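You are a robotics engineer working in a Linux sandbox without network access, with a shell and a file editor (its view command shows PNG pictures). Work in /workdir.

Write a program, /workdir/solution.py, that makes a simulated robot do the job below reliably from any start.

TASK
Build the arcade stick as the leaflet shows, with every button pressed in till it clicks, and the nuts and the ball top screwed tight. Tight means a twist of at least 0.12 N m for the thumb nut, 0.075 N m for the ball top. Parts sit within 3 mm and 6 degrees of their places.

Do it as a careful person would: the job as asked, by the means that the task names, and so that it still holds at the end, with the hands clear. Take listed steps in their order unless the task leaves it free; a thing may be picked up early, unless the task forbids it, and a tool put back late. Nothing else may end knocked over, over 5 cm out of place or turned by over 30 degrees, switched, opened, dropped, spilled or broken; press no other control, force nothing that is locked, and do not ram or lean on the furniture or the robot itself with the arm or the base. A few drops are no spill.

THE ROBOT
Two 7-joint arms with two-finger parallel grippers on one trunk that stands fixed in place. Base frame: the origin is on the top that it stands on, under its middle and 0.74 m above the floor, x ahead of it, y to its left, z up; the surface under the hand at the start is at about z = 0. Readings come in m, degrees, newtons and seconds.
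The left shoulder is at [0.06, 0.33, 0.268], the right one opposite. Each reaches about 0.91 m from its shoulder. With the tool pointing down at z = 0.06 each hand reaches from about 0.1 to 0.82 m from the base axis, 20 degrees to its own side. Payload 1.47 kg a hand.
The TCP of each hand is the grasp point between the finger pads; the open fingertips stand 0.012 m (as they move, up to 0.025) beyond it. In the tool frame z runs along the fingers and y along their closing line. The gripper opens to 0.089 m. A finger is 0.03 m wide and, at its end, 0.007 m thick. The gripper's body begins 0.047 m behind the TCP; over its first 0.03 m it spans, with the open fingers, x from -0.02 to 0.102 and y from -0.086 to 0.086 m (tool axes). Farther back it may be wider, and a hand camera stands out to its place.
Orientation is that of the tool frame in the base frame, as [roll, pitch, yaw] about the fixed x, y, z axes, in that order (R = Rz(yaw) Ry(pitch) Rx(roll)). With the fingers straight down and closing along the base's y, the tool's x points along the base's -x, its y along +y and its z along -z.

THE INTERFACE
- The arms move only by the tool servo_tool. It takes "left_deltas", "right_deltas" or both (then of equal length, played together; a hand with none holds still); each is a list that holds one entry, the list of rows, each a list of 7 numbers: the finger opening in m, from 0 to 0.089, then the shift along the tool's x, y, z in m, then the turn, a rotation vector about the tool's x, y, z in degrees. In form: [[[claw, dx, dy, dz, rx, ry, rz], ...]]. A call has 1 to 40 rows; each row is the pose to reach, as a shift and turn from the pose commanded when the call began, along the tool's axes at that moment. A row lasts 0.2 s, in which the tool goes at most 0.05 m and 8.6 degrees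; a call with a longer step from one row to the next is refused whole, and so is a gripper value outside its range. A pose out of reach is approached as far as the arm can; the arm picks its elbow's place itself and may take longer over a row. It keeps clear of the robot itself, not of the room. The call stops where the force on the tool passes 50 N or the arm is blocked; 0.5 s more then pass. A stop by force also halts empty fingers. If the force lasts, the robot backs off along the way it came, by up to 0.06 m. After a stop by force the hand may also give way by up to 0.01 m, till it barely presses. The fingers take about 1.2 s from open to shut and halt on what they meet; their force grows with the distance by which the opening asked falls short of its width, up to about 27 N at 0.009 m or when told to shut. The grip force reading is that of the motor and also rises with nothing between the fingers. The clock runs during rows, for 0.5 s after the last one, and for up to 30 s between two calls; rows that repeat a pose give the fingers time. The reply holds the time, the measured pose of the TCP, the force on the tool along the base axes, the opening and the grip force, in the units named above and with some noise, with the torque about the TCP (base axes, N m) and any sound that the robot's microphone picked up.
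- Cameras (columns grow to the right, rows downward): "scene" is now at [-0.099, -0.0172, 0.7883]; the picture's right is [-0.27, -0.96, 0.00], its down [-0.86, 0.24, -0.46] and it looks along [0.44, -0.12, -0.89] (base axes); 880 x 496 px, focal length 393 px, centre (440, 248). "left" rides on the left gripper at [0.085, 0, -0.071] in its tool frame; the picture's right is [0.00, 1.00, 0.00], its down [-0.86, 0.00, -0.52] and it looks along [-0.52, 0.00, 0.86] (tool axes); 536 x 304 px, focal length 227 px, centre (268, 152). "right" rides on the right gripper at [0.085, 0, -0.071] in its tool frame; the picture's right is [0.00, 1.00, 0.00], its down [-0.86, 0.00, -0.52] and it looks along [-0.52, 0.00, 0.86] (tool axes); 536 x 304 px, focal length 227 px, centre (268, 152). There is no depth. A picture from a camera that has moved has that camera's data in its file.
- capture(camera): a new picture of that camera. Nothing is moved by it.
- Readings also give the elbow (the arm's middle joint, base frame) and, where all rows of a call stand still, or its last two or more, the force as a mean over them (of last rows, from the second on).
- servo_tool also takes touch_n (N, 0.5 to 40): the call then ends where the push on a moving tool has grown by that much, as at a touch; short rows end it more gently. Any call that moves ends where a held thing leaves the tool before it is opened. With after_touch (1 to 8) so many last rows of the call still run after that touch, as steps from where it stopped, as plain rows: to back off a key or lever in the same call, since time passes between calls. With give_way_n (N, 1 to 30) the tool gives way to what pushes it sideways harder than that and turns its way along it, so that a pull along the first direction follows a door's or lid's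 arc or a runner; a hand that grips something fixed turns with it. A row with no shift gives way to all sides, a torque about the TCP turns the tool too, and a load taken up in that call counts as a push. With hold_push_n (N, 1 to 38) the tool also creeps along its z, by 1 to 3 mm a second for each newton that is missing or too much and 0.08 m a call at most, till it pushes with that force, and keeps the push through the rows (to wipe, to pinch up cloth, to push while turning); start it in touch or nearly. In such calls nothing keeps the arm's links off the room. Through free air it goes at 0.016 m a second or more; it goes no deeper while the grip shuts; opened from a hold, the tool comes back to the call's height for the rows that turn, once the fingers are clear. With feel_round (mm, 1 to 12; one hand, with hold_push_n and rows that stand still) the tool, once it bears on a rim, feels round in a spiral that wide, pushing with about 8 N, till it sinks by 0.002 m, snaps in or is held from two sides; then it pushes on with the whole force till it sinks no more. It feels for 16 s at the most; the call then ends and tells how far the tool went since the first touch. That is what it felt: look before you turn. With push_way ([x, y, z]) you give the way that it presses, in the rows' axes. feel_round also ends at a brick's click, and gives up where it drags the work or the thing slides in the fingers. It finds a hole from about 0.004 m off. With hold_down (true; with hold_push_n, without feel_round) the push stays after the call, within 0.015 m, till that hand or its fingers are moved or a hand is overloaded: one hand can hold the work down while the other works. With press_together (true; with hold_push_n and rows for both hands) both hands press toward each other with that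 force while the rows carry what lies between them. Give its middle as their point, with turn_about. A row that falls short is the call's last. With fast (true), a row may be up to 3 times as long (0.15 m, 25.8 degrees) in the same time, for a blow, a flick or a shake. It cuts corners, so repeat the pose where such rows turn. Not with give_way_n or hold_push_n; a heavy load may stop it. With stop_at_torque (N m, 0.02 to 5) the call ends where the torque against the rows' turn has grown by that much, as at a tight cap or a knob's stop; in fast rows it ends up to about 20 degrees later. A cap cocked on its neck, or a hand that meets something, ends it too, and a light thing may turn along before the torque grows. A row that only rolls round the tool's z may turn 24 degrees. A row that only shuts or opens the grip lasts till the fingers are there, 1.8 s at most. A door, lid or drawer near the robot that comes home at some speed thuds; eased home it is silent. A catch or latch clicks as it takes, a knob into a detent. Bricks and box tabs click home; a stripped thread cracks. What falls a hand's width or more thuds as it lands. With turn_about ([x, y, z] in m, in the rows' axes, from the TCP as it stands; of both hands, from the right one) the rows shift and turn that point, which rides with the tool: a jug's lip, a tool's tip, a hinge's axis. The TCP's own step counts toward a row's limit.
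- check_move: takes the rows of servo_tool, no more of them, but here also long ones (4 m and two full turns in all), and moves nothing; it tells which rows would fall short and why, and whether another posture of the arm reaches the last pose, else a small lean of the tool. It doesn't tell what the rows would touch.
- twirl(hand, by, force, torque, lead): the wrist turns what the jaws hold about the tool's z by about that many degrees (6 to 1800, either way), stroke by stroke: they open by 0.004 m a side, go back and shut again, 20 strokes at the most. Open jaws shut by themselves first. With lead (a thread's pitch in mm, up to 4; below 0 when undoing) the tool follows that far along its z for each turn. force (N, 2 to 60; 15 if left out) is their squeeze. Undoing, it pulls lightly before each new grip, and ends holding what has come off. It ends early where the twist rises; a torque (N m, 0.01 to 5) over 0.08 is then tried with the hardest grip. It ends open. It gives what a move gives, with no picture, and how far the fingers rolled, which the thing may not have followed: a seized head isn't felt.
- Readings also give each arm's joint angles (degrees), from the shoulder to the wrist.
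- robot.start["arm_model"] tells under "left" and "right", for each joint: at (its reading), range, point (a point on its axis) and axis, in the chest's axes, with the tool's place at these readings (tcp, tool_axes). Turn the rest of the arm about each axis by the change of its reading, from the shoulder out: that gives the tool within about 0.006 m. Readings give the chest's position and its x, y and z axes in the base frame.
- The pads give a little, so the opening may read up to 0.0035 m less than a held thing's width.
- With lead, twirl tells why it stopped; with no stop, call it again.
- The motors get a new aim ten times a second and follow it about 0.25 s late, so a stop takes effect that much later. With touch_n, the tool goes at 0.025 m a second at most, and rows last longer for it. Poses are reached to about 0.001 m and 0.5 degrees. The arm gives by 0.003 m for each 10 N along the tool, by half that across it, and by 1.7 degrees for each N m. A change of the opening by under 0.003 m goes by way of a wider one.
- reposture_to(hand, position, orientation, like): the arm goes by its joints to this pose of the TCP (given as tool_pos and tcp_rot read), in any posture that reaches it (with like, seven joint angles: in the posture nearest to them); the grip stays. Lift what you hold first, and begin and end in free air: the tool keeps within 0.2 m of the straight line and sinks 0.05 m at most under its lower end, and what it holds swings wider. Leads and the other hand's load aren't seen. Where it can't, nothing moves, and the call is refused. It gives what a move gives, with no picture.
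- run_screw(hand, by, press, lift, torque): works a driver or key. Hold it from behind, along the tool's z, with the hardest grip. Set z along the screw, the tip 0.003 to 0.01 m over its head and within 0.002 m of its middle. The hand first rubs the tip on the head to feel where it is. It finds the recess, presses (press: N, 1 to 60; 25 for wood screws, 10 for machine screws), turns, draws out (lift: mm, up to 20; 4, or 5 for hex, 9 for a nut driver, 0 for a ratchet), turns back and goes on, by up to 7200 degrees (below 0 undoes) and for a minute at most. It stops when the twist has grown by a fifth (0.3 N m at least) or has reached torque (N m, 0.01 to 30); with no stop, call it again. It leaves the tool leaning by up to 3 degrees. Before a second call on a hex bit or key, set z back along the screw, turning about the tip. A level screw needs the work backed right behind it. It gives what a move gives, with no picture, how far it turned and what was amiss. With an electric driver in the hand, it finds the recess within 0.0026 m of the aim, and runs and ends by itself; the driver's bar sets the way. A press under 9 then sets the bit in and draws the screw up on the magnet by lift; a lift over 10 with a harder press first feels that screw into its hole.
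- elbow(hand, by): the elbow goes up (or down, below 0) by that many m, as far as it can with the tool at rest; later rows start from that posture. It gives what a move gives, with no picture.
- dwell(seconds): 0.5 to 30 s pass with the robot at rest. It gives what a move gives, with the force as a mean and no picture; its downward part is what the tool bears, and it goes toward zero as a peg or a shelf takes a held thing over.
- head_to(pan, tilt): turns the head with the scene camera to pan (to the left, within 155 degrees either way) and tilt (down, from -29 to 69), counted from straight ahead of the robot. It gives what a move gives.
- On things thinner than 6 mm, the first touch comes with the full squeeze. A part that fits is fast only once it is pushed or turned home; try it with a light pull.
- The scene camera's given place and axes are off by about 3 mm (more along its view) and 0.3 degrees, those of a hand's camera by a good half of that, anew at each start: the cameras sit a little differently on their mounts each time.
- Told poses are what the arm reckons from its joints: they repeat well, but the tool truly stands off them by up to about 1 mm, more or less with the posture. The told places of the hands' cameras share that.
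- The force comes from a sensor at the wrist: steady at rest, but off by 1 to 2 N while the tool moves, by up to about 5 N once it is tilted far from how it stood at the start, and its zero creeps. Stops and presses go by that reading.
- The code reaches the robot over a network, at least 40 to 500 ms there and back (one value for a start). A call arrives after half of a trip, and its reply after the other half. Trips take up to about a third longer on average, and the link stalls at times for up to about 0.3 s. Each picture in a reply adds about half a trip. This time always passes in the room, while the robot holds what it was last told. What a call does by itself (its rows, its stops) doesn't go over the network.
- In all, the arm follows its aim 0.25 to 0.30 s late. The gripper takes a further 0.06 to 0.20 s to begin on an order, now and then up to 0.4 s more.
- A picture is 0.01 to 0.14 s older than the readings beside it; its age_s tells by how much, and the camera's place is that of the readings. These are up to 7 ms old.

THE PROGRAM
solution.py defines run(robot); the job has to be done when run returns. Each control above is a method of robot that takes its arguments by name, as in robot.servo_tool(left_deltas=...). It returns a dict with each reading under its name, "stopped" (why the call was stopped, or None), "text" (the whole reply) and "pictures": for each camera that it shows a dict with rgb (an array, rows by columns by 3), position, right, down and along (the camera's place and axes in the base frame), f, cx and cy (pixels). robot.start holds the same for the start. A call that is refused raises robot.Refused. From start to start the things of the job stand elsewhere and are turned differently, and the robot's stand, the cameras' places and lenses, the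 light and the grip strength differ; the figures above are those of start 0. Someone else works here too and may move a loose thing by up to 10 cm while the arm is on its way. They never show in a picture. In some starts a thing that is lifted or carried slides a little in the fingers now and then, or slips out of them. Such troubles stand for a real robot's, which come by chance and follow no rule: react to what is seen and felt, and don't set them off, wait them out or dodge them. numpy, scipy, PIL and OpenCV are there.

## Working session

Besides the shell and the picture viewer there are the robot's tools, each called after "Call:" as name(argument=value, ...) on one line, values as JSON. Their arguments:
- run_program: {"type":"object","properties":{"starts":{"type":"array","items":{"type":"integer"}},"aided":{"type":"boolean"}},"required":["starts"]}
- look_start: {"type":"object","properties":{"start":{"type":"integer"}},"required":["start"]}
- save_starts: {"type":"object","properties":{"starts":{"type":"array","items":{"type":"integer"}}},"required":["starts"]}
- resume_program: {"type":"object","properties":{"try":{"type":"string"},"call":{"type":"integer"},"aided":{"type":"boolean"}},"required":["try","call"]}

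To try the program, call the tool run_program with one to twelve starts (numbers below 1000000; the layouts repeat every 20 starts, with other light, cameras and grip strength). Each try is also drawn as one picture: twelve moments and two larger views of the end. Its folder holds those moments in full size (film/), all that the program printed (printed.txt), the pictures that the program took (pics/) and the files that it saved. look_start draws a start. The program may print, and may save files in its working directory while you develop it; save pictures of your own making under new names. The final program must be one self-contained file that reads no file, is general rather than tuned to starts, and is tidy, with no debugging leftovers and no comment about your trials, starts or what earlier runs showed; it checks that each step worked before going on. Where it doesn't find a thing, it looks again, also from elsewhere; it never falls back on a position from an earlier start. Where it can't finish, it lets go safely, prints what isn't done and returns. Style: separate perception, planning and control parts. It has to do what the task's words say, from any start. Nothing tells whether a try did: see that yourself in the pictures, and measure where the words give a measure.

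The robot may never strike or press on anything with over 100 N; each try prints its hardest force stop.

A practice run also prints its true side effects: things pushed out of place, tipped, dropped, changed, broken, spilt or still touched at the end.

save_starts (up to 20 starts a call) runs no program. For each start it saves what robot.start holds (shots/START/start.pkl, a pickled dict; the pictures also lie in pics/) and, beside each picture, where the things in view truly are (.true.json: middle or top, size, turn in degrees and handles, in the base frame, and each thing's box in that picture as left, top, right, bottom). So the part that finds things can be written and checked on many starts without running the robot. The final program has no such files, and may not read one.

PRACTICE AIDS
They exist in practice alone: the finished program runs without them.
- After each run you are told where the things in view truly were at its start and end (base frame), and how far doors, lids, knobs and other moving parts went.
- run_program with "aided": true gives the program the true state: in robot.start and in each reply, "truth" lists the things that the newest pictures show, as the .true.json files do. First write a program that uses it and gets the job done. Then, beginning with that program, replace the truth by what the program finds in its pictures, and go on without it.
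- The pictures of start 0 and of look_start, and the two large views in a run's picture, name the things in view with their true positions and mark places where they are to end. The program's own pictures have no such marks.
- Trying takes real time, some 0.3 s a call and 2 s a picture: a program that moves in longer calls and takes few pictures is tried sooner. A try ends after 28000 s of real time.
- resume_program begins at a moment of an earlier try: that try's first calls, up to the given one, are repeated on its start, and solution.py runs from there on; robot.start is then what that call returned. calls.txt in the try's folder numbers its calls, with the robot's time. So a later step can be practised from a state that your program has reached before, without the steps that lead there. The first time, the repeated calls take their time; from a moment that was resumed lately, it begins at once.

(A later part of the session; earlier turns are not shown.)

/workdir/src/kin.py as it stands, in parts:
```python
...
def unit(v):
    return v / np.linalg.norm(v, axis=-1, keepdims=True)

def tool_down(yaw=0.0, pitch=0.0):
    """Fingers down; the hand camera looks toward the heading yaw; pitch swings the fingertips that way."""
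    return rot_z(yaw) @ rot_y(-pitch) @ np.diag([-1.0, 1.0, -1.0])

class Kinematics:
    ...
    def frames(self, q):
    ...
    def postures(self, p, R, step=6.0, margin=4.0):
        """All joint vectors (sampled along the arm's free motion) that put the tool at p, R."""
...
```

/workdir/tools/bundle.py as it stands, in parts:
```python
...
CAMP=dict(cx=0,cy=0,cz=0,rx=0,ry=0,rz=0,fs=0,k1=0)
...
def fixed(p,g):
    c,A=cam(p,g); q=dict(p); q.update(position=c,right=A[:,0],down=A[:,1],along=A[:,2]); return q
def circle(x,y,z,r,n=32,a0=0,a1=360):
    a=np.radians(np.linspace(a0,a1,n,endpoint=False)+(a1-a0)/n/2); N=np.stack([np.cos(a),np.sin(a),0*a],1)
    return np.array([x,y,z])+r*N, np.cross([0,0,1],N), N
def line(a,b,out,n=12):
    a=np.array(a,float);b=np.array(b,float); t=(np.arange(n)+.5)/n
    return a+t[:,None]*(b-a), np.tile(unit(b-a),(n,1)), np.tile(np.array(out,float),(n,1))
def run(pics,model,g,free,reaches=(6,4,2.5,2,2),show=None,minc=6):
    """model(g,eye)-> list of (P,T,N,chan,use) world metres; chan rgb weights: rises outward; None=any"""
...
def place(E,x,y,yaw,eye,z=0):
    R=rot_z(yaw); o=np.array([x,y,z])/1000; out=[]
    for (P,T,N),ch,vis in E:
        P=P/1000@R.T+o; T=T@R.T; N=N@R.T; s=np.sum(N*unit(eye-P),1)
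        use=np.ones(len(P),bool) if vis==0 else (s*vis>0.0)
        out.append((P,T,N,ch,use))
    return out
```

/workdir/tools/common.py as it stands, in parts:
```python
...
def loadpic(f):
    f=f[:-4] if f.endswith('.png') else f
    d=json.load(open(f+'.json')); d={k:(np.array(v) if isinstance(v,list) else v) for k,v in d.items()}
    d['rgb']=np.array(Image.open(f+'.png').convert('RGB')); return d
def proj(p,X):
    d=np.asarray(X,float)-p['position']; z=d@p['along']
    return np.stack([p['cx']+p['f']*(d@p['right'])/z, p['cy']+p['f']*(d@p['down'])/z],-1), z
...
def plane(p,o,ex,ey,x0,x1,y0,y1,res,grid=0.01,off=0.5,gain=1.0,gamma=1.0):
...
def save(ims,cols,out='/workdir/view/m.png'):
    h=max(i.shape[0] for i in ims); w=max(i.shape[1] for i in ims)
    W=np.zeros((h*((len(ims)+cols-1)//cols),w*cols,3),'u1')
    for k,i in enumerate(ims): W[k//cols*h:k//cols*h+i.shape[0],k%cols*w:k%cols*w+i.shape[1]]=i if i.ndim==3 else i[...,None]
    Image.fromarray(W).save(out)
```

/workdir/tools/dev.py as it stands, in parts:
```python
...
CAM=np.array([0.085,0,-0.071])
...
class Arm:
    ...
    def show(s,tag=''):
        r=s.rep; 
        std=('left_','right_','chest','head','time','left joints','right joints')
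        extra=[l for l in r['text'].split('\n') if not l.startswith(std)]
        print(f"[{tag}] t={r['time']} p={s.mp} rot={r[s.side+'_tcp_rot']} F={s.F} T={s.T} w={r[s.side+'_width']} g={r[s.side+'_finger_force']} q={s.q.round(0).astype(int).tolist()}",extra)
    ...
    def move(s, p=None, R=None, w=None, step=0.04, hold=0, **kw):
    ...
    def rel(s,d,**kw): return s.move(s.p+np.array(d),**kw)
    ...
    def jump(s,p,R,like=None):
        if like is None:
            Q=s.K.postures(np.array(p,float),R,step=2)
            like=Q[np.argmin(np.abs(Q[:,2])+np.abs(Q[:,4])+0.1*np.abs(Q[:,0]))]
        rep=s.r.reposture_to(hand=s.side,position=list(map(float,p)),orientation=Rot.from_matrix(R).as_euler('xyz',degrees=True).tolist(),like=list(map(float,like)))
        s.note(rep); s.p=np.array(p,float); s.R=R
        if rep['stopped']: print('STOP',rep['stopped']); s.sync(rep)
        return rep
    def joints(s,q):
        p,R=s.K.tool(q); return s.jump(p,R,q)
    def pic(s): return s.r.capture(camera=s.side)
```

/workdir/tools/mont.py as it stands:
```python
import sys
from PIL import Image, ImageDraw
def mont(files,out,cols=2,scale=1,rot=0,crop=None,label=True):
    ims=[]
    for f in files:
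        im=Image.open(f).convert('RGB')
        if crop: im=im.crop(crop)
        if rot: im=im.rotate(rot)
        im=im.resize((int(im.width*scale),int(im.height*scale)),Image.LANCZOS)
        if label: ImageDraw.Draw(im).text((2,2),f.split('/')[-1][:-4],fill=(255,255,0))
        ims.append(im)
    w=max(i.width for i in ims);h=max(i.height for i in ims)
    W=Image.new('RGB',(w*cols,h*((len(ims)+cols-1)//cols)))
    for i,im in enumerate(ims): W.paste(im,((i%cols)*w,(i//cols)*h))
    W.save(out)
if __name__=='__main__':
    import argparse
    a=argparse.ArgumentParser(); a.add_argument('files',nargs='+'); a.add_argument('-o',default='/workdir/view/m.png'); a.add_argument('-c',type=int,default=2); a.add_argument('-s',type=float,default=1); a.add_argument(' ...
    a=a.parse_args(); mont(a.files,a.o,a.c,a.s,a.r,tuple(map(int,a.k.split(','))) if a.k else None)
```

View /workdir/view/m.png

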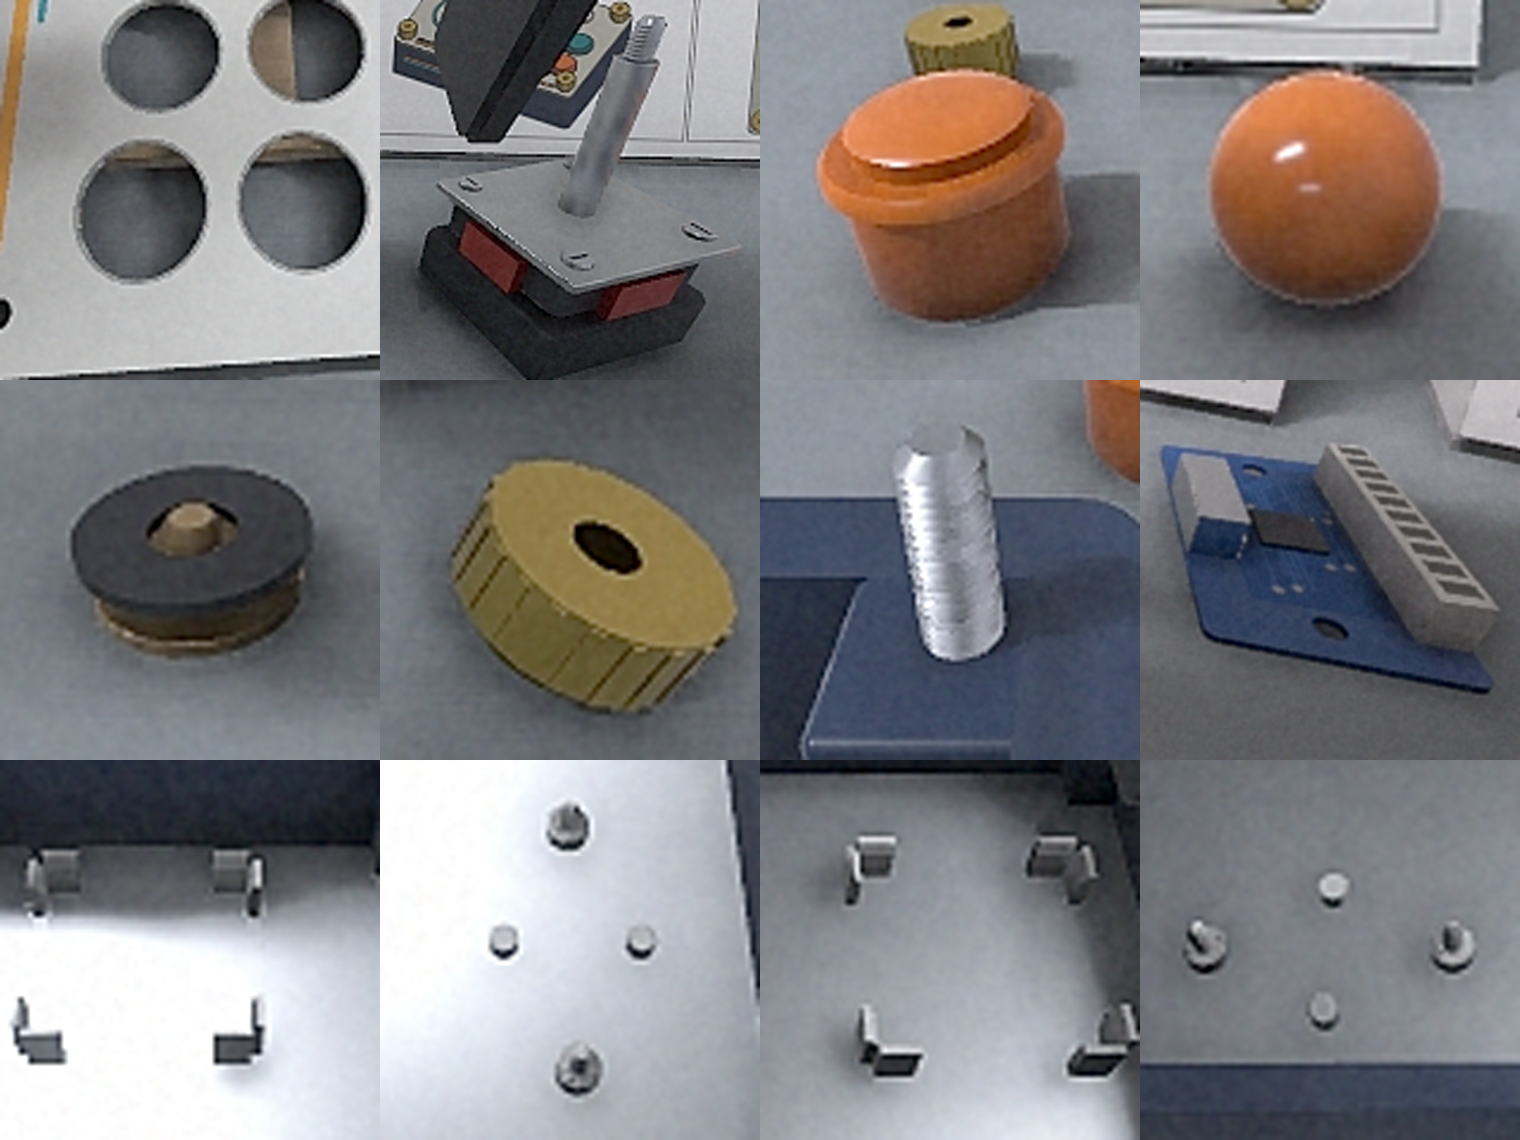

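```bash
cd /workdir; cat > /tmp/b2.py <<'EOF'
import sys; sys.path.insert(0,'/workdir/tools')
from bundle import *
pics=[loadpic(f'runs/005_start0/pics/{n:03d}_right') for n in (18,20,23,26,28,31,33)]
C=pickle.load(open('/tmp/cam0r.pkl','rb')); C=dict(CAMP,cx=.4,cy=1,cz=0,rx=-.07,ry=-.13,rz=.15)
g=dict(C,x=266.5,y=-79.5,yaw=-90,h=48,a=110,b=75,ia=102,ib=67,zf=3,z0=0)
L=np.array([1,1,1])/3; NAVY=np.array([1,.5,-.5])
def model(g,eye):
    E=[];z=g['h']
    for a in (1,-1):
        E.append((line((a*g['a'],-60,z),(a*g['a'],60,z),(a,0,0),20),L,-1))
        E.append((line((-90,a*g['b'],z),(90,a*g['b'],z),(0,a,0),30),L,-1))
        E.append((line((a*g['ia'],-50,z),(a*g['ia'],50,z),(-a,0,0),20),None,0))
        E.append((line((-80,a*g['ib'],z),(80,a*g['ib'],z),(0,-a,0),30),None,0))
        E.append((line((a*g['ia'],-45,g['zf']),(a*g['ia'],45,g['zf']),(-a,0,0),20),L,1))
        E.append((line((-75,a*g['ib'],g['zf']),(75,a*g['ib'],g['zf']),(0,-a,0),30),L,1))
    return place(E,g['x'],g['y'],g['yaw'],eye)
g=run(pics,model,g,['x','y','yaw','h','a','b','ia','ib','zf'],minc=4)
g=run(pics,model,g,['x','y','yaw','h','a','b','ia','ib','zf','cx','cy','rx','ry','rz'],reaches=(2,2),minc=4)
pickle.dump(g,open('/tmp/case0.pkl','wb'))
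ims=[]
o=np.array([g['x'],g['y'],0])/1000
for n,z in ((23,0.009),(26,0.009),(31,0.009),(28,0.009)):
    p=fixed(loadpic(f'runs/005_start0/pics/{n:03d}_right'),g)
    ims.append(plane(p,o+[0,0,z],[0,-1,0],[-1,0,0],0.005,0.08,-0.05,-0.005,0.0002,gamma=1.3))
for n,z in ((20,0.015),(26,0.015),(31,0.015),(28,0.015)):
    p=fixed(loadpic(f'runs/005_start0/pics/{n:03d}_right'),g)
    ims.append(plane(p,o+[0,0,z],[0,-1,0],[-1,0,0],-0.095,-0.02,-0.03,0.04,0.0002,gamma=1))
p=fixed(loadpic(f'runs/005_start0/pics/040_right'),g)
ims.append(plane(p,o+[0.063,0,0],[0,-1,0],[0,0,-1],0.08,0.117,-0.075,-0.04,0.0001,grid=0.005))
p=fixed(loadpic(f'runs/005_start0/pics/028_right'),g)
ims.append(plane(p,o+[0.028,0,0],[0,-1,0],[0,0,-1],0.008,0.08,-0.035,0.01,0.0002,grid=0.005))
p=fixed(loadpic(f'runs/005_start0/pics/033_right'),g)
ims.append(plane(p,o+[0.028,0,0],[0,-1,0],[0,0,-1],0.008,0.08,-0.035,0.01,0.0002,grid=0.005))
p=fixed(loadpic(f'runs/005_start0/pics/028_right'),g)
ims.append(plane(p,o+[0.075,0,0],[0,-1,0],[0,0,-1],0.008,0.08,-0.055,0.01,0.0002,grid=0.005,gamma=.6))
save(ims,4)
EOF
time python3 /tmp/b2.py
```

```text
median res [0.14, 0.25, 0.19, 0.18, 0.32, 0.14, 0.31] [260, 261, 216, 244, 216, 252, 220]
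{'x': 264.63, 'y': -81.09, 'yaw': -90.05, 'h': 47.72, 'a': 109.69, 'b': 74.86, 'ia': 102.08, 'ib': 67.02, 'zf': 7.64}
median res [0.16, 0.21, 0.2, 0.15, 0.33, 0.12, 0.37] [260, 262, 215, 244, 215, 252, 218]
{'x': 264.66, 'y': -81.11, 'yaw': -90.0, 'h': 47.83, 'a': 109.69, 'b': 74.8, 'ia': 102.01, 'ib': 66.97, 'zf': 7.81, 'cx': -0.02, 'cy': 0.97, 'rx': -0.09, 'ry': -0.04, 'rz': 0.12}
real	0m3.874s
user	0m6.600s
sys	0m0.103s
```

View /workdir/view/m.png

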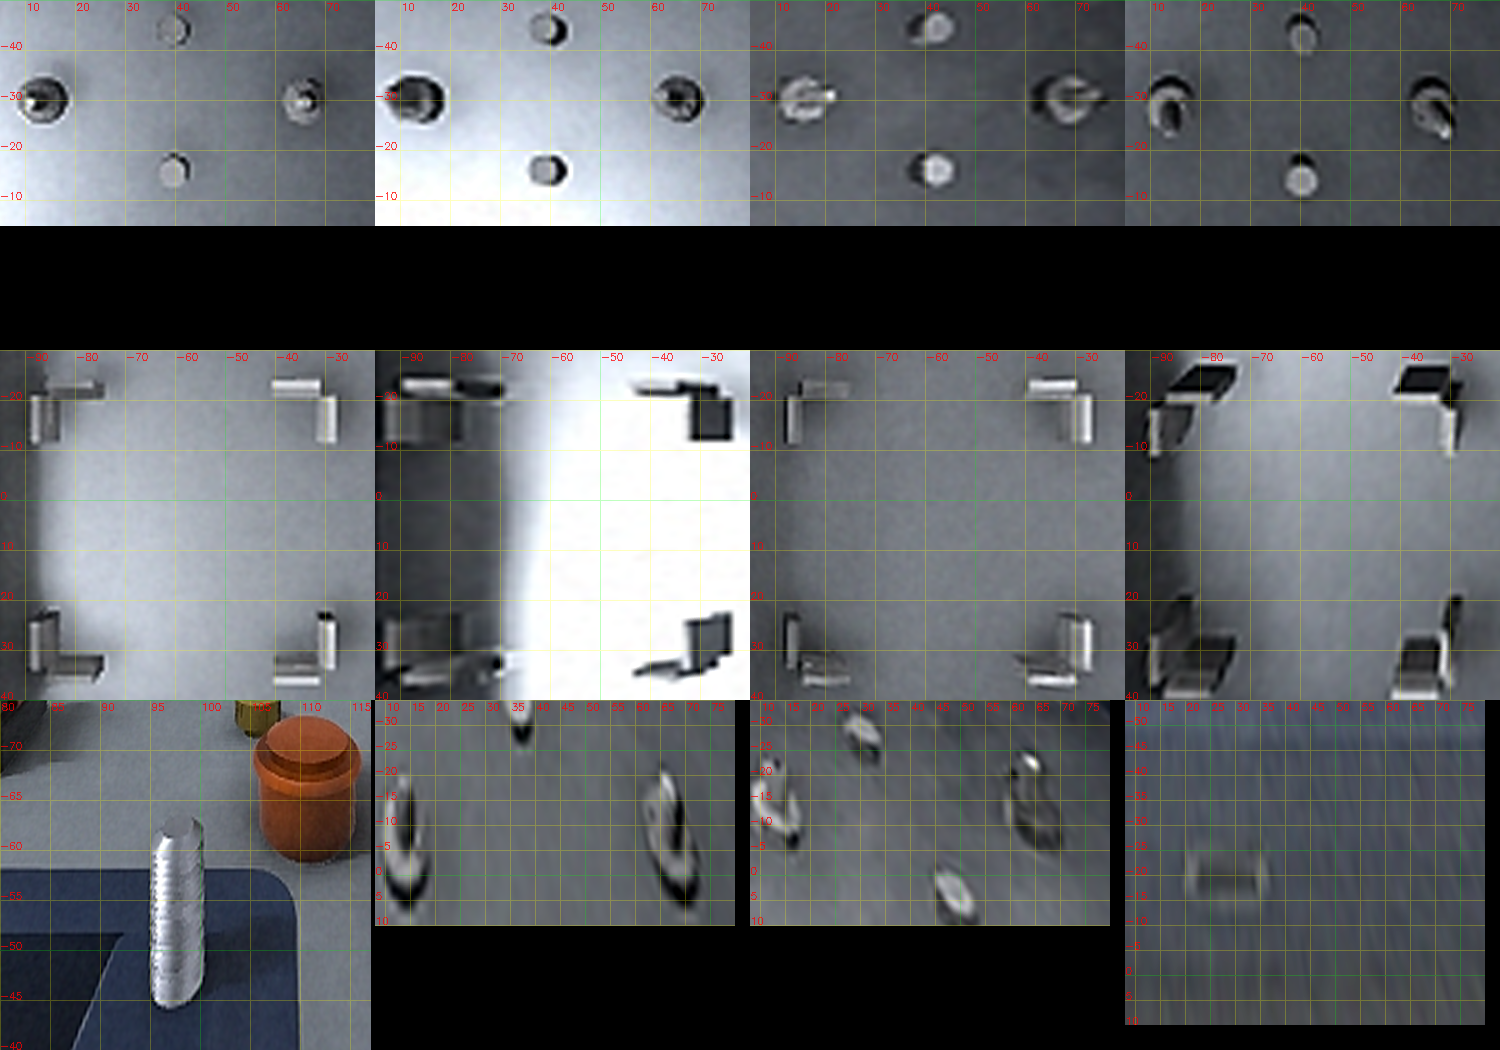

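```bash
cd /workdir
cat > /tmp/b3.py <<'EOF'
import sys; sys.path.insert(0,'/workdir/tools')
from bundle import *
C=dict(CAMP,cx=.2,cy=1,cz=0,rx=-.08,ry=-.09,rz=.13)
def P(*ns): return [loadpic(f'runs/005_start0/pics/{n:03d}_right') for n in ns]
L=np.array([1,1,1])/3
def rev(x,y,eye,near=(),far=(),both=(),sides=(),ch=None):
    E=[]; az=np.degrees(np.arctan2(eye[1]*1000-y,eye[0]*1000-x))
    for r,z,h in near: E.append((circle(0,0,z,r,24,az-h,az+h),ch,0))
    for r,z,h in far: E.append((circle(0,0,z,r,24,az+180-h,az+180+h),ch,0))
    D=np.hypot(eye[1]*1000-y,eye[0]*1000-x)
    for r,z0,z1 in sides:
        for s in (1,-1):
            a=np.radians(az)+s*np.arccos(r/D); n=np.array([np.cos(a),np.sin(a),0])
            E.append((line(n*r+[0,0,z0],n*r+[0,0,z1],n,8),ch,0))
    return place(E,x,y,0,eye)
OR=np.array([-1,0,1])
g=dict(C,x=405,y=-195,rb=14.7,rf=16.5,zf0=22,zf1=25,rc=12.5,zc=29,z0=0)
def m(g,eye): return rev(g['x'],g['y'],eye,near=[(g['rb'],g['z0'],70),(g['rf'],g['zf0'],70),(g['rc'],g['zc'],70)],far=[(g['rc'],g['zc'],35)],sides=[(g['rb'],3,14),(g['rf'],22.5,24)])
g=run(P(40,42,35,26),m,g,['x','y','rb','rf','zf0','rc','zc','z0'],reaches=(3,2,1.5,1.5),show=370,minc=3)
import shutil; shutil.copy('view/m.png','/tmp/a.png')
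g=dict(C,x=379,y=-39,r=10,z=16,zb=5,rh=2.5)
def m(g,eye): return rev(g['x'],g['y'],eye,near=[(g['r'],g['zb'],60),(g['r'],g['z'],70),(g['rh'],g['z'],180)],far=[(g['r'],g['z'],80)],sides=[(g['r'],8,14)])
g=run(P(35,38,26,28),m,g,['x','y','r','z','zb','rh'],reaches=(4,3,2,1.5,1.5),show=370,minc=3);shutil.copy('view/m.png','/tmp/b.png')
ims=[]
def side(n,x,y,w,z0,z1,gam=.7):
    p=fixed(P(n)[0],C); d=unit(np.array([x,y,0])-p['position']*[1,1,0]); ex=np.cross(d,[0,0,1])
    return plane(p,[x,y,0],ex,[0,0,-1],-w,w,-z1,-z0,max(2*w,z1-z0)/370,gamma=gam)
ims=[side(38,.443,-.051,.04,-.02,.09),side(35,.443,-.051,.04,-.02,.09),side(38,.46,.071,.025,-.015,.03),side(42,.455,-.258,.025,-.01,.04)]
save(ims,4)
Image.fromarray(np.vstack([np.pad(a,((0,0),(0,1500-a.shape[1]),(0,0))) for a in [np.array(Image.open(f)) for f in ('/tmp/a.png','/tmp/b.png','view/m.png')]])).save('view/m.png')
EOF
time python3 /tmp/b3.py
```

```text
median res [0.15, 0.28, 0.22, 0.41] [124, 126, 123, 101]
{'x': 404.5, 'y': -195.48, 'rb': 14.11, 'rf': 16.2, 'zf0': 20.38, 'rc': 12.46, 'zc': 27.16, 'z0': 1.25}
median res [0.32, 0.12, 0.17, 0.24] [110, 104, 107, 90]
{'x': 378.29, 'y': -40.27, 'r': 9.98, 'z': 15.58, 'zb': 4.62, 'rh': 2.71}
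real	0m2.900s
user	0m3.007s
sys	0m0.064s
```

View /workdir/view/m.png

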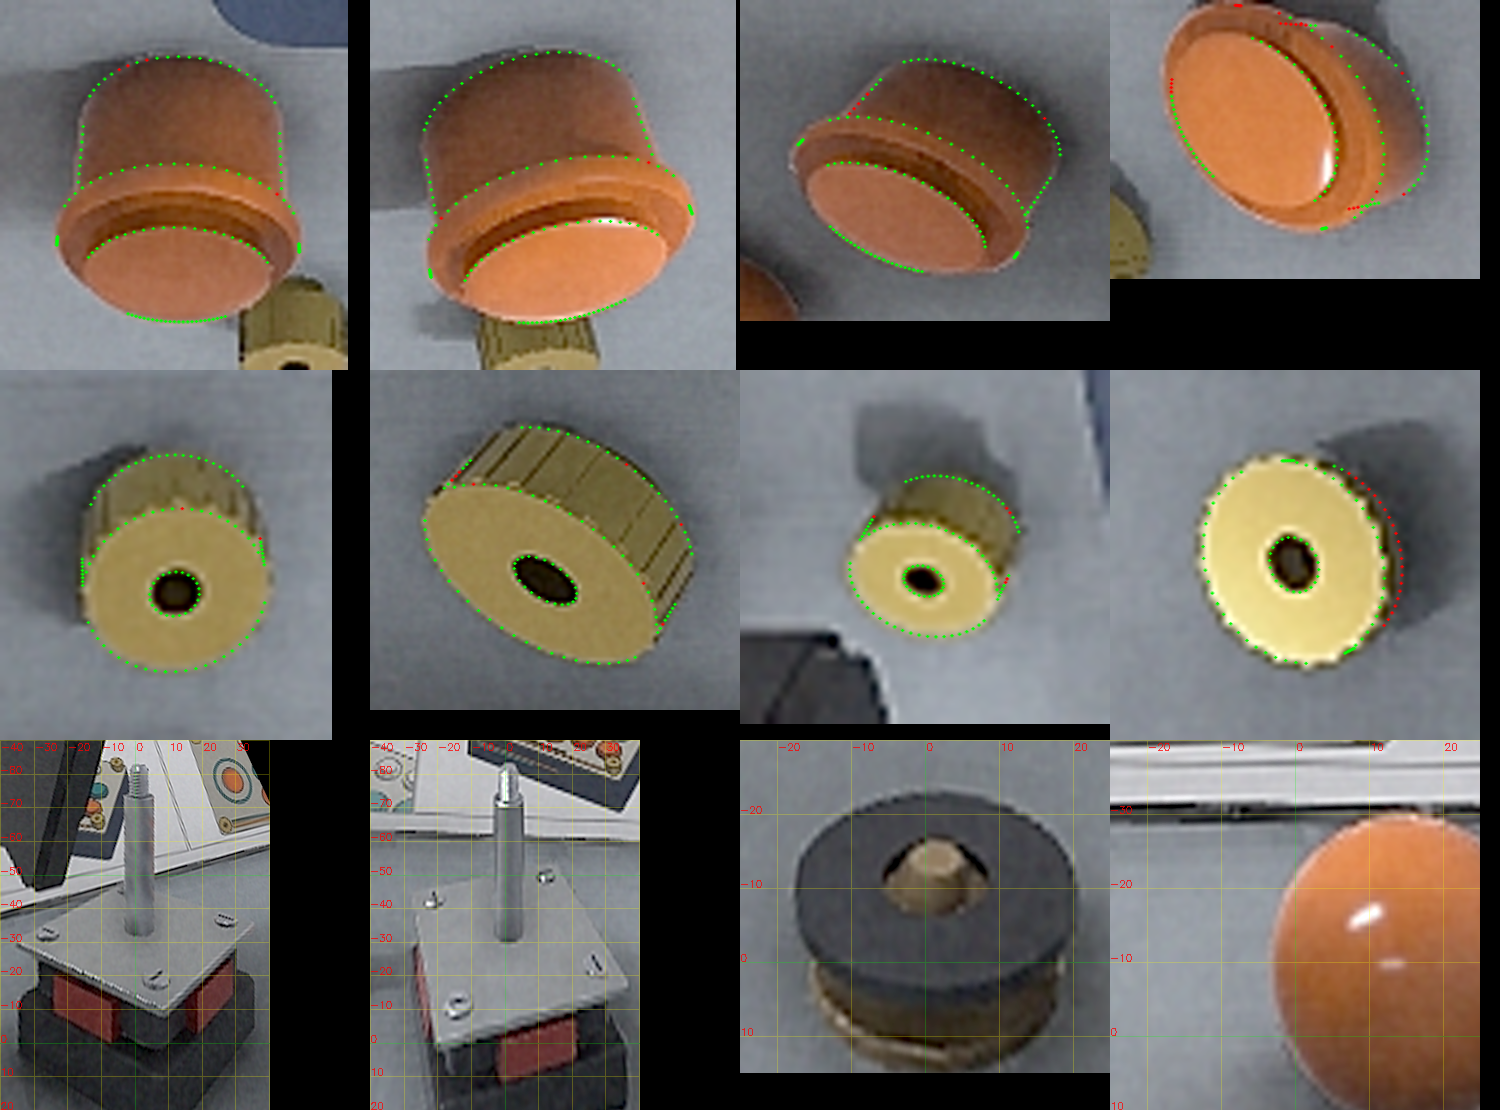

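```bash
cd /workdir
cat > /tmp/c.py <<'EOF'
import sys; sys.path.insert(0,'/workdir/src'); sys.path.insert(0,'/workdir/tools')
from common import *
from kin import *
M=pickle.load(open('shots/0/start.pkl','rb'))['arm_model']
KS={s:Kinematics(M[s],np.array([0,0,.268])) for s in M}
# frame index, from, to, radius (mm)
CAPS=[(0,(0,0,-268),(0,0,-20),52),(0,(0,-10,0),(0,55,0),55),(1,(0,60,0),(0,55,90),52),(1,(0,55,90),(0,0,160),50),(2,(0,0,160),(0,0,240),47),
(2,(0,0,240),(52,-10,293),47),(3,(0,0,0),(0,-55,0),48),(3,(0,-65,0),(-77,-60,90),35),(3,(-77,-60,90),(-77,0,160),40),(4,(0,0,-180),(0,0,-110),40),(4,(0,0,-110),(0,-45,-40),32),(4,(0,-45,-40),(0,-40,0),32),(5,(0,0,0),(-76,0,-12),38),(5,(-76,0,-12),(-76,0,90),39)]
def draw(p,qs,k=1.0):
    im=cv2.resize(p['rgb'],None,fx=k,fy=k)
    for s,q in qs.items():
        R,o=KS[s].frames(q)
        for i,(f,a,b,r) in enumerate(CAPS):
            for t in (0,.5,1):
                c=o[f]+R[f]@(np.array(a)*(1-t)+np.array(b)*t)/1000
                d=c-p['position']; D=np.linalg.norm(d); d/=D; e1=unit(np.cross(d,[0,0,1])); e2=np.cross(d,e1); an=np.linspace(0,6.29,30)[:,None]
                uv,z=proj(p,c+(r/1000)/np.sqrt(1-(r/1000/D)**2)*(np.cos(an)*e1+np.sin(an)*e2))
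                if z.min()>0.02: cv2.polylines(im,[(uv*k).astype('i4')],True,[(255,0,0),(0,160,0),(0,0,255),(255,160,0),(255,0,255),(0,200,200)][f],1,cv2.LINE_AA)
    return im
ims=[]
for s in (14,2):
    d=pickle.load(open(f'shots/{s}/start.pkl','rb')); ims.append(draw(d['pictures']['scene'],{a:d[a+'_joint angles'] for a in M},.85))
ims.append(draw(loadpic('runs/004_start4/pics/006_scene'),{'right':[38,-10,2,115,0,75,40],'left':[-10,-30,0,125,0,85,0]},.85))
ims.append(draw(loadpic('runs/004_start4/pics/009_scene'),{'right':[38,-15,3,137,1,58,40],'left':[13,-24,2,156,75,60,56]},.85))
ims.append(draw(loadpic('runs/004_start4/pics/036_left'),{'right':[38,-15,3,137,1,58,40]},1.39))
d=pickle.load(open(f'shots/0/start.pkl','rb')); ims.append(draw(d['pictures']['scene'],{a:d[a+'_joint angles'] for a in M},.85))
save(ims,2)
EOF
python3 /tmp/c.py
```

```text
(no output)
```

View /workdir/view/m.png

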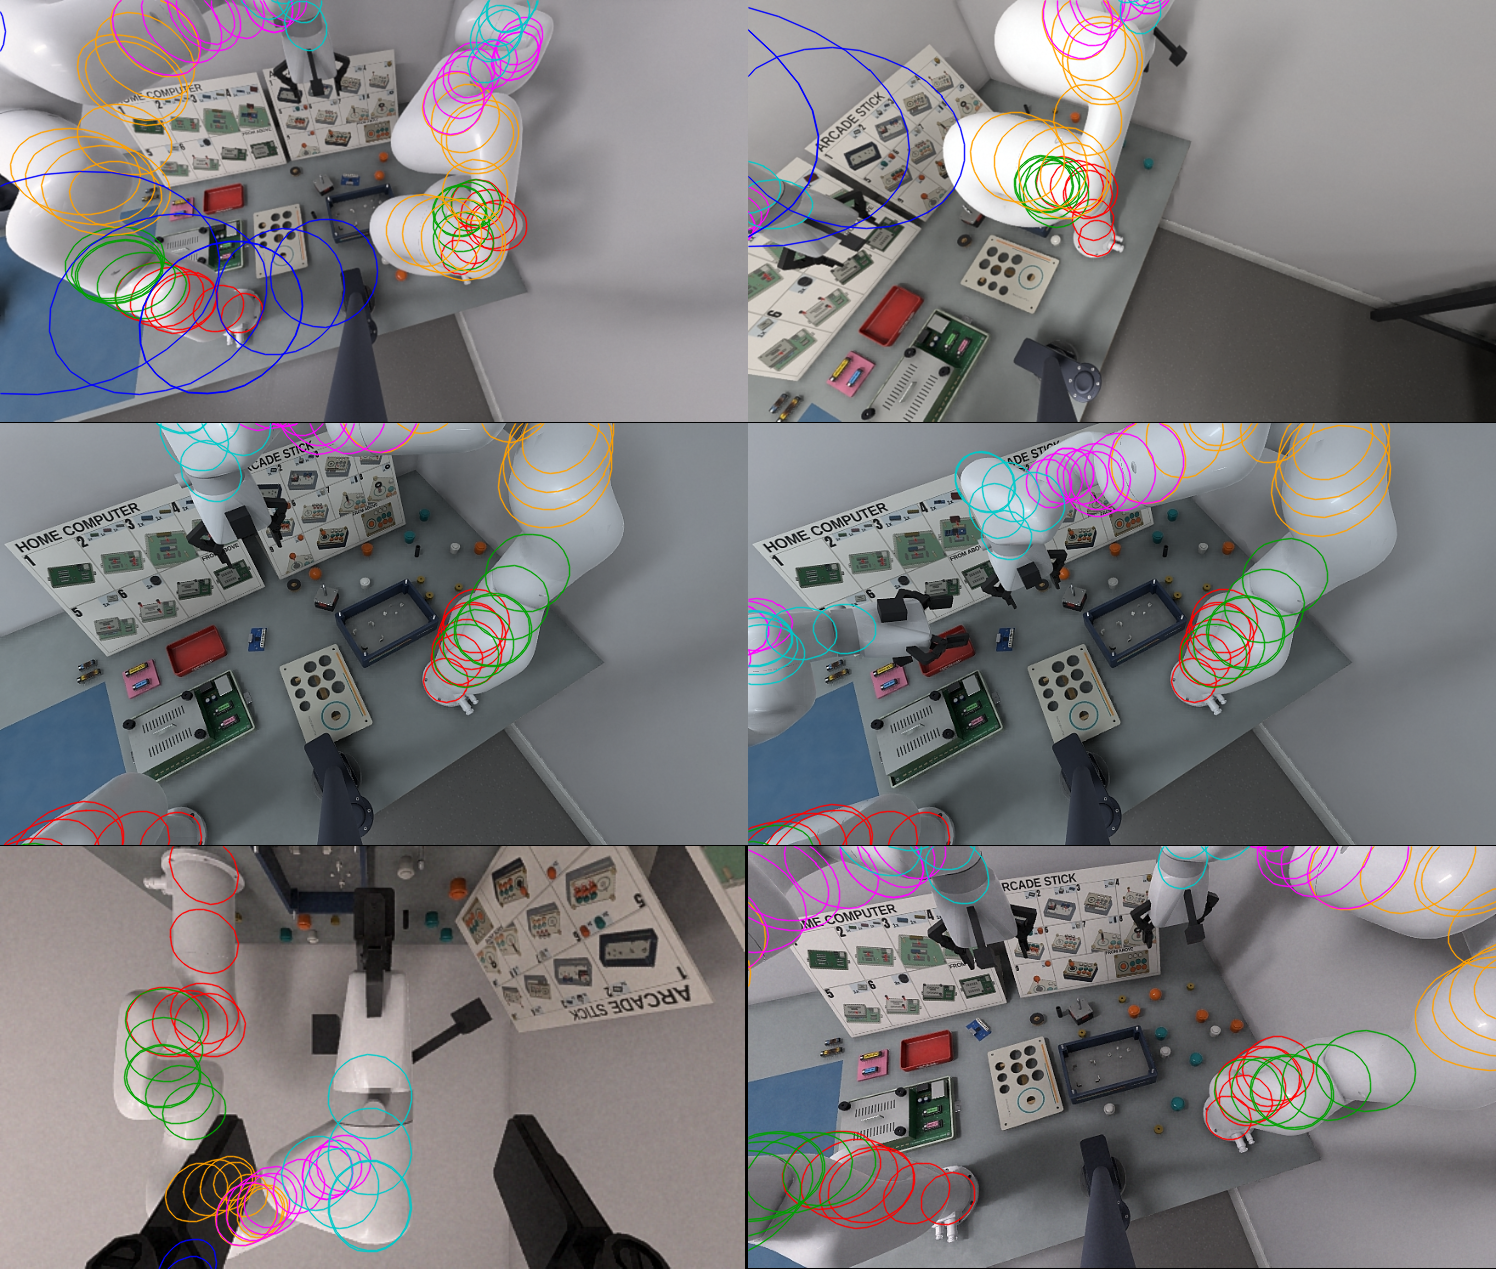

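```bash
cd /workdir; cat >> tools/dev.py <<'EOF'
def tip(w): return 0.0245-0.055+np.sqrt(0.055**2-(w/2-0.0095)**2)
def thing(rep,name,near=None):
    l=[t for t in rep['truth'] if t['name']==name] if isinstance(rep['truth'],list) else [t for t in rep['truth']['things'] if t['name']==name]
    if near is not None: l.sort(key=lambda t:np.linalg.norm(np.array(t['centre'][:2])-near[:2]))
    return l[0] if l else None
def lookat(cam,target,up=(0,0,1)):
    a=unit(np.array(target,float)-cam); r=unit(np.cross(a,-np.array(up,float))); d=np.cross(a,r)
    T=np.array([[0,1,0],[-0.8567,0,-0.5158],[-0.5158,0,0.8567]]).T
    R=np.stack([r,d,a],1)@T.T
    return np.array(cam)-R@CAM,R
def case_pt(u,v,z,c=(0.2647,-0.0811)): return np.array([c[0]+v/1000,c[1]-u/1000,z/1000])
EOF
cat > solution.py <<'EOF'
import sys; sys.path.insert(0,'/workdir/tools')
from dev import *
def run(robot):
    L=Arm(robot,'left'); A=Arm(robot,'right')
    L.joints([-10,-30,0,125,0,85,0])
    A.joints([60,-30,0,150,0,60,90])
    for cam,tgt in (([0.36,0.19,0.48],[0.06,-0.33,0.42]),):
        L.jump(*lookat(np.array(cam),tgt)); L.pic(); L.show(); A.show()
    A.joints([60,-30,0,100,0,110,90]); L.pic()
    A.joints([0,-30,0,150,0,60,90]); L.pic();
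    L.joints([-10,-30,0,125,0,85,0])
    # lever
    A.jump([0.443,-0.051,0.16],tool_down(107)); r=A.pic(); t=thing(r,'lever unit'); print(t)
    c=np.array(t['centre']); R=tool_down(t['yaw']%90+90)
    A.move([c[0],c[1],0.1],R,w=0.07); A.move([c[0],c[1],0.025+tip(0.052)],step=0.02); A.show('at lever'); A.pic()
    A.move(w=0.04); A.show('grip')
    A.rel([0,0,0.08]); A.show('lift'); A.pic()
    A.move(case_pt(-58,-6,130),tool_down(90)); A.show('over'); 
    A.move(case_pt(-58,-6,25+25+tip(0.052)*1000),step=0.02,hold=2); A.show('near'); print(thing(A.pic(),'lever unit'))
    A.rel([0,0,-0.025],step=0.005,touch_n=5); A.show('touch')
    A.move(w=0.06); A.show('open'); A.rel([0,0,0.08]);print(thing(A.pic(),'lever unit'))
    A.joints([10,-20,0,120,0,80,0])
    # board
    L.jump([0.47,0.22,0.16],tool_down(209)); r=L.pic(); t=thing(r,'encoder board'); print(t)
    c=np.array(t['centre']); R=tool_down(t['yaw']+180)
    L.move([c[0],c[1],0.07],R,w=0.056); L.pic(); L.move([c[0],c[1],0.002+tip(0.038)],step=0.02); L.show('at board'); L.pic()
    L.move(w=0.028); L.show('grip')
    L.rel([0,0,0.08]); L.show('lift'); L.pic()
    L.jump([0.3,0.0,0.2],tool_down(90))
    L.move(case_pt(40,30,130),tool_down(90)); L.show('over'); 
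    L.move(case_pt(40,30,25+tip(0.038)*1000),step=0.02,hold=2); L.show('near'); print(thing(L.pic(),'encoder board'))
    L.rel([0,0,-0.02],step=0.005,touch_n=4); L.show('touch'); L.pic()
    L.move(w=0.045); L.show('open'); L.rel([0,0,0.08]);print(thing(L.pic(),'encoder board'))
    L.joints([-10,-30,0,125,0,85,0])
EOF
```

```text
(no output)
```

Call:
run_program(starts=[0], aided=true)

```text
start 0: the program ran to its end; ended at 60 s after 44 calls; force stops 0; side effects: none; picture: runs/006_start0/film.png
truly, at the start (base frame, m): encoder board middle [0.477, 0.232, 0.006], turned 29.0 degrees; lever unit middle [0.443, -0.051, 0.042], turned 17.0 degrees; control panel middle [0.283, 0.132, 0.014], turned 3.0 degrees; shaft sleeve middle [0.459, 0.006, 0.019], turned 106.0 degrees; dust washer middle [0.46, 0.071, 0.011], turned 83.0 degrees; thumb nut middle [0.379, -0.039, 0.008], turned -54.0 degrees; thumb nut middle [0.072, -0.153, 0.008], turned 117.0 degrees; thumb nut middle [0.458, -0.175, 0.008], turned -7.0 degrees; thumb nut middle [0.447, -0.38, 0.008], turned 82.0 degrees; orange button middle [0.283, -0.449, 0.014], turned -98.0 degrees; orange button middle [0.405, -0.195, 0.014], turned -50.0 degrees; orange button middle [0.339, -0.371, 0.014], turned 128.0 degrees; teal button middle [0.317, -0.244, 0.014], turned -13.0 degrees; teal button middle [0.117, -0.216, 0.014], turned -159.0 degrees; teal button middle [0.218, -0.304, 0.014], turned 118.0 degrees; white button middle [0.149, -0.055, 0.014], turned 134.0 degrees
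truly, at the end (base frame, m): encoder board middle [0.295, -0.12, 0.019], turned -91.0 degrees; lever unit middle [0.259, -0.023, 0.05], turned 0.0 degrees; control panel middle [0.283, 0.132, 0.014], turned 3.0 degrees; shaft sleeve middle [0.459, 0.006, 0.019], turned 106.0 degrees; dust washer middle [0.46, 0.071, 0.011], turned 83.0 degrees; thumb nut middle [0.379, -0.039, 0.008], turned -54.0 degrees; thumb nut middle [0.072, -0.153, 0.008], turned 117.0 degrees; thumb nut middle [0.458, -0.175, 0.008], turned -7.0 degrees; thumb nut middle [0.447, -0.38, 0.008], turned 82.0 degrees; orange button middle [0.283, -0.449, 0.014], turned -98.0 degrees; orange button middle [0.405, -0.195, 0.014], turned -50.0 degrees; orange button middle [0.339, -0.371, 0.014], turned 128.0 degrees; teal button middle [0.317, -0.244, 0.014], turned -13.0 degrees; teal button middle [0.117, -0.216, 0.014], turned -159.0 degrees; teal button middle [0.218, -0.304, 0.014], turned 118.0 degrees; white button middle [0.149, -0.055, 0.014], turned 134.0 degrees
521 g=27.2 q=[31, 0, 26, 150, 0, 30, 147] ['stops so far: 2', "stopped in row 5 (right hand): the force on the tool changed by as much as was asked; the commanded pose now lies on the row's line, as far along as the tool got"]
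[open] t=32.5 p=[ 0.2595 -0.0225  0.0558] rot=[180.0, 0.1, -90.0] F=[ 0.4  0.  -0.3] T=[0.   0.06 0.  ] w=0.0605 g=0.1 q=[31, 0, 26, 150, 0, 30, 147] ['stops so far: 2']
{'name': 'lever unit', 'centre': [0.259, -0.023, 0.05], 'size': [0.052, 0.052, 0.083], 'yaw': 0.0, 'tilt': 0, 'foot_top_z': [0.008, 0.091]}
{'name': 'encoder board', 'centre': [0.477, 0.232, 0.006], 'size': [0.066, 0.04, 0.011], 'yaw': 29.0, 'tilt': 0, 'foot_top_z': [0.0, 0.011]}
[at board] t=42.1 p=[0.4766 0.2316 0.0253] rot=[-179.9, 0.0, 29.0] F=[-0.5 -0.1  0. ] T=[ 0.02 -0.07  0.01] w=0.0561 g=0.1 q=[12, 14, 2, 138, -1, 28, 43] ['stops so far: 2']
[grip] t=43.8 p=[0.4767 0.2315 0.0256] rot=[-180.0, 0.0, 29.0] F=[-0.7 -0.3  0.6] T=[ 0.03 -0.07  0.  ] w=0.04 g=27.4 q=[12, 14, 2, 138, -1, 28, 43] ['stops so far: 2']
[lift] t=45.1 p=[0.4766 0.2318 0.1058] rot=[-179.9, 0.0, 29.0] F=[-0.3  0.  -0.5] T=[ 0.   -0.05  0.  ] w=0.04 g=27.8 q=[11, 3, 2, 136, 0, 42, 42] ['stops so far: 2']
[over] t=49.9 p=[ 0.2945 -0.1209  0.1308] rot=[179.9, 0.1, -89.9] F=[-0.2 -0.4 -0.3] T=[ 0.06 -0.04  0.  ] w=0.04 g=26.7 q=[54, 14, 9, 116, -3, 50, -25] ['stops so far: 2']
[near] t=52.8 p=[ 0.2947 -0.1216  0.0481] rot=[179.9, 0.1, -89.9] F=[-0.1 -0.2 -0.2] T=[ 0.04 -0.03  0.01] w=0.04 g=26.2 q=[57, 23, 6, 119, -4, 38, -25] ['stops so far: 2']
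{'name': 'encoder board', 'centre': [0.295, -0.122, 0.028], 'size': [0.066, 0.04, 0.011], 'yaw': -90.0, 'tilt': 0, 'foot_top_z': [0.023, 0.034]}
STOP stopped in row 3 (left hand): the force on the tool changed by as much as was asked; the commanded pose now lies on the row's line, as far along as the tool got
[touch] t=54.1 p=[ 0.2949 -0.121   0.0461] rot=[179.9, 0.1, -89.9] F=[-0.4 -0.2 -0.4] T=[ 0.02 -0.07  0.  ] w=0.04 g=27.0 q=[57, 23, 6, 119, -4, 38, -25] ['stops so far: 2', "stopped in row 3 (left hand): the force on the tool changed by as much as was asked; the commanded pose now lies on the row's line, as far along as the tool got"]
[open] t=55.9 p=[ 0.2947 -0.1208  0.0468] rot=[179.9, 0.1, -89.9] F=[-0.3 -0.4 -0.2] T=[ 0.05 -0.05  0.  ] w=0.045 g=0.1 q=[57, 23, 6, 120, -4, 38, -25] ['stops so far: 2']
{'name': 'encoder board', 'centre': [0.295, -0.12, 0.019], 'size': [0.066, 0.04, 0.011], 'yaw': -91.0, 'tilt': 0, 'foot_top_z': [0.013, 0.024]}
```

```bash
cd /workdir; head -12 runs/006_start0/printed.txt | cut -c1-220; P=runs/006_start0/pics; ls $P/*.png | xargs -n1 basename | tr '\n' ' '; python3 tools/mont.py $(ls $P/*.png | sed -n '4,18p') -c 3 -s 1 -r 180
```

```text
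STOP stopped (right hand): the arm was blocked (forearm on something outside); the commanded pose is now the measured one
[] t=8.8 p=[0.3063 0.0961 0.5051] rot=[-179.7, 53.0, 60.0] F=[-0.7  0.7 -0.2] T=[-0.09 -0.05  0.13] w=0.0887 g=0.0 q=[9, -21, -2, 107, 51, 111, 80] ['stops so far: 1']
[] t=6.3 p=[ 0.3554 -0.1861  0.2653] rot=[-179.8, 0.3, 122.0] F=[ 0.3 -0.5 -0.2] T=[0.07 0.05 0.01] w=0.0887 g=0.0 q=[29, -29, -2, 138, -2, 71, -94] ['the right forearm leant on something, up to 21 N', 'stops so far: 1',
STOP stopped (right hand): the arm was blocked (forearm on something outside); the commanded pose is now the measured one
{'name': 'lever unit', 'centre': [0.443, -0.051, 0.042], 'size': [0.052, 0.052, 0.083], 'yaw': 17.0, 'tilt': 0, 'foot_top_z': [0.0, 0.083]}
[at lever] t=23.1 p=[ 0.4428 -0.0507  0.0478] rot=[-179.8, 0.0, -73.0] F=[0.1 0.2 0.3] T=[-0.03  0.02  0.  ] w=0.0701 g=0.0 q=[24, 18, 12, 128, -6, 35, 114] ['stops so far: 2']
[grip] t=24.8 p=[ 0.4428 -0.0507  0.0478] rot=[-179.8, 0.0, -73.0] F=[-0.1  0.   0.3] T=[-0.01  0.02 -0.01] w=0.0521 g=26.5 q=[24, 18, 12, 128, -6, 35, 114] ['stops so far: 2']
[lift] t=25.9 p=[ 0.4428 -0.0513  0.1272] rot=[-179.9, 0.0, -73.0] F=[ 0.  -0.1 -1.8] T=[ 0.01  0.   -0.01] w=0.0521 g=27.2 q=[23, 8, 13, 125, -3, 47, 111] ['stops so far: 2']
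[over] t=27.9 p=[ 0.2581 -0.0235  0.1304] rot=[180.0, -0.3, -90.0] F=[ 0.7  0.1 -1.8] T=[-0.01  0.09  0.01] w=0.0521 g=27.3 q=[33, -12, 24, 146, 7, 45, 142] ['stops so far: 2']
[near] t=29.5 p=[ 0.2588 -0.0228  0.0721] rot=[180.0, 0.0, -90.0] F=[ 0.4  0.  -1.6] T=[0.   0.06 0.  ] w=0.0521 g=26.5 q=[32, -3, 26, 150, 3, 33, 145] ['stops so far: 2']
{'name': 'lever unit', 'centre': [0.259, -0.023, 0.066], 'size': [0.052, 0.052, 0.083], 'yaw': 0.0, 'tilt': 0, 'foot_top_z': [0.025, 0.108]}
STOP stopped in row 5 (right hand): the force on the tool changed by as much as was asked; the commanded pose now lies on the row's line, as far along as the tool got
000_left.png 000_right.png 000_scene.png 005_left.png 007_left.png 010_left.png 013_right.png 017_right.png 021_right.png 024_right.png 029_right.png 033_left.png 035_left.png 037_left.png 041_left.png 046_left.png 048_left.png 052_left.png 
```

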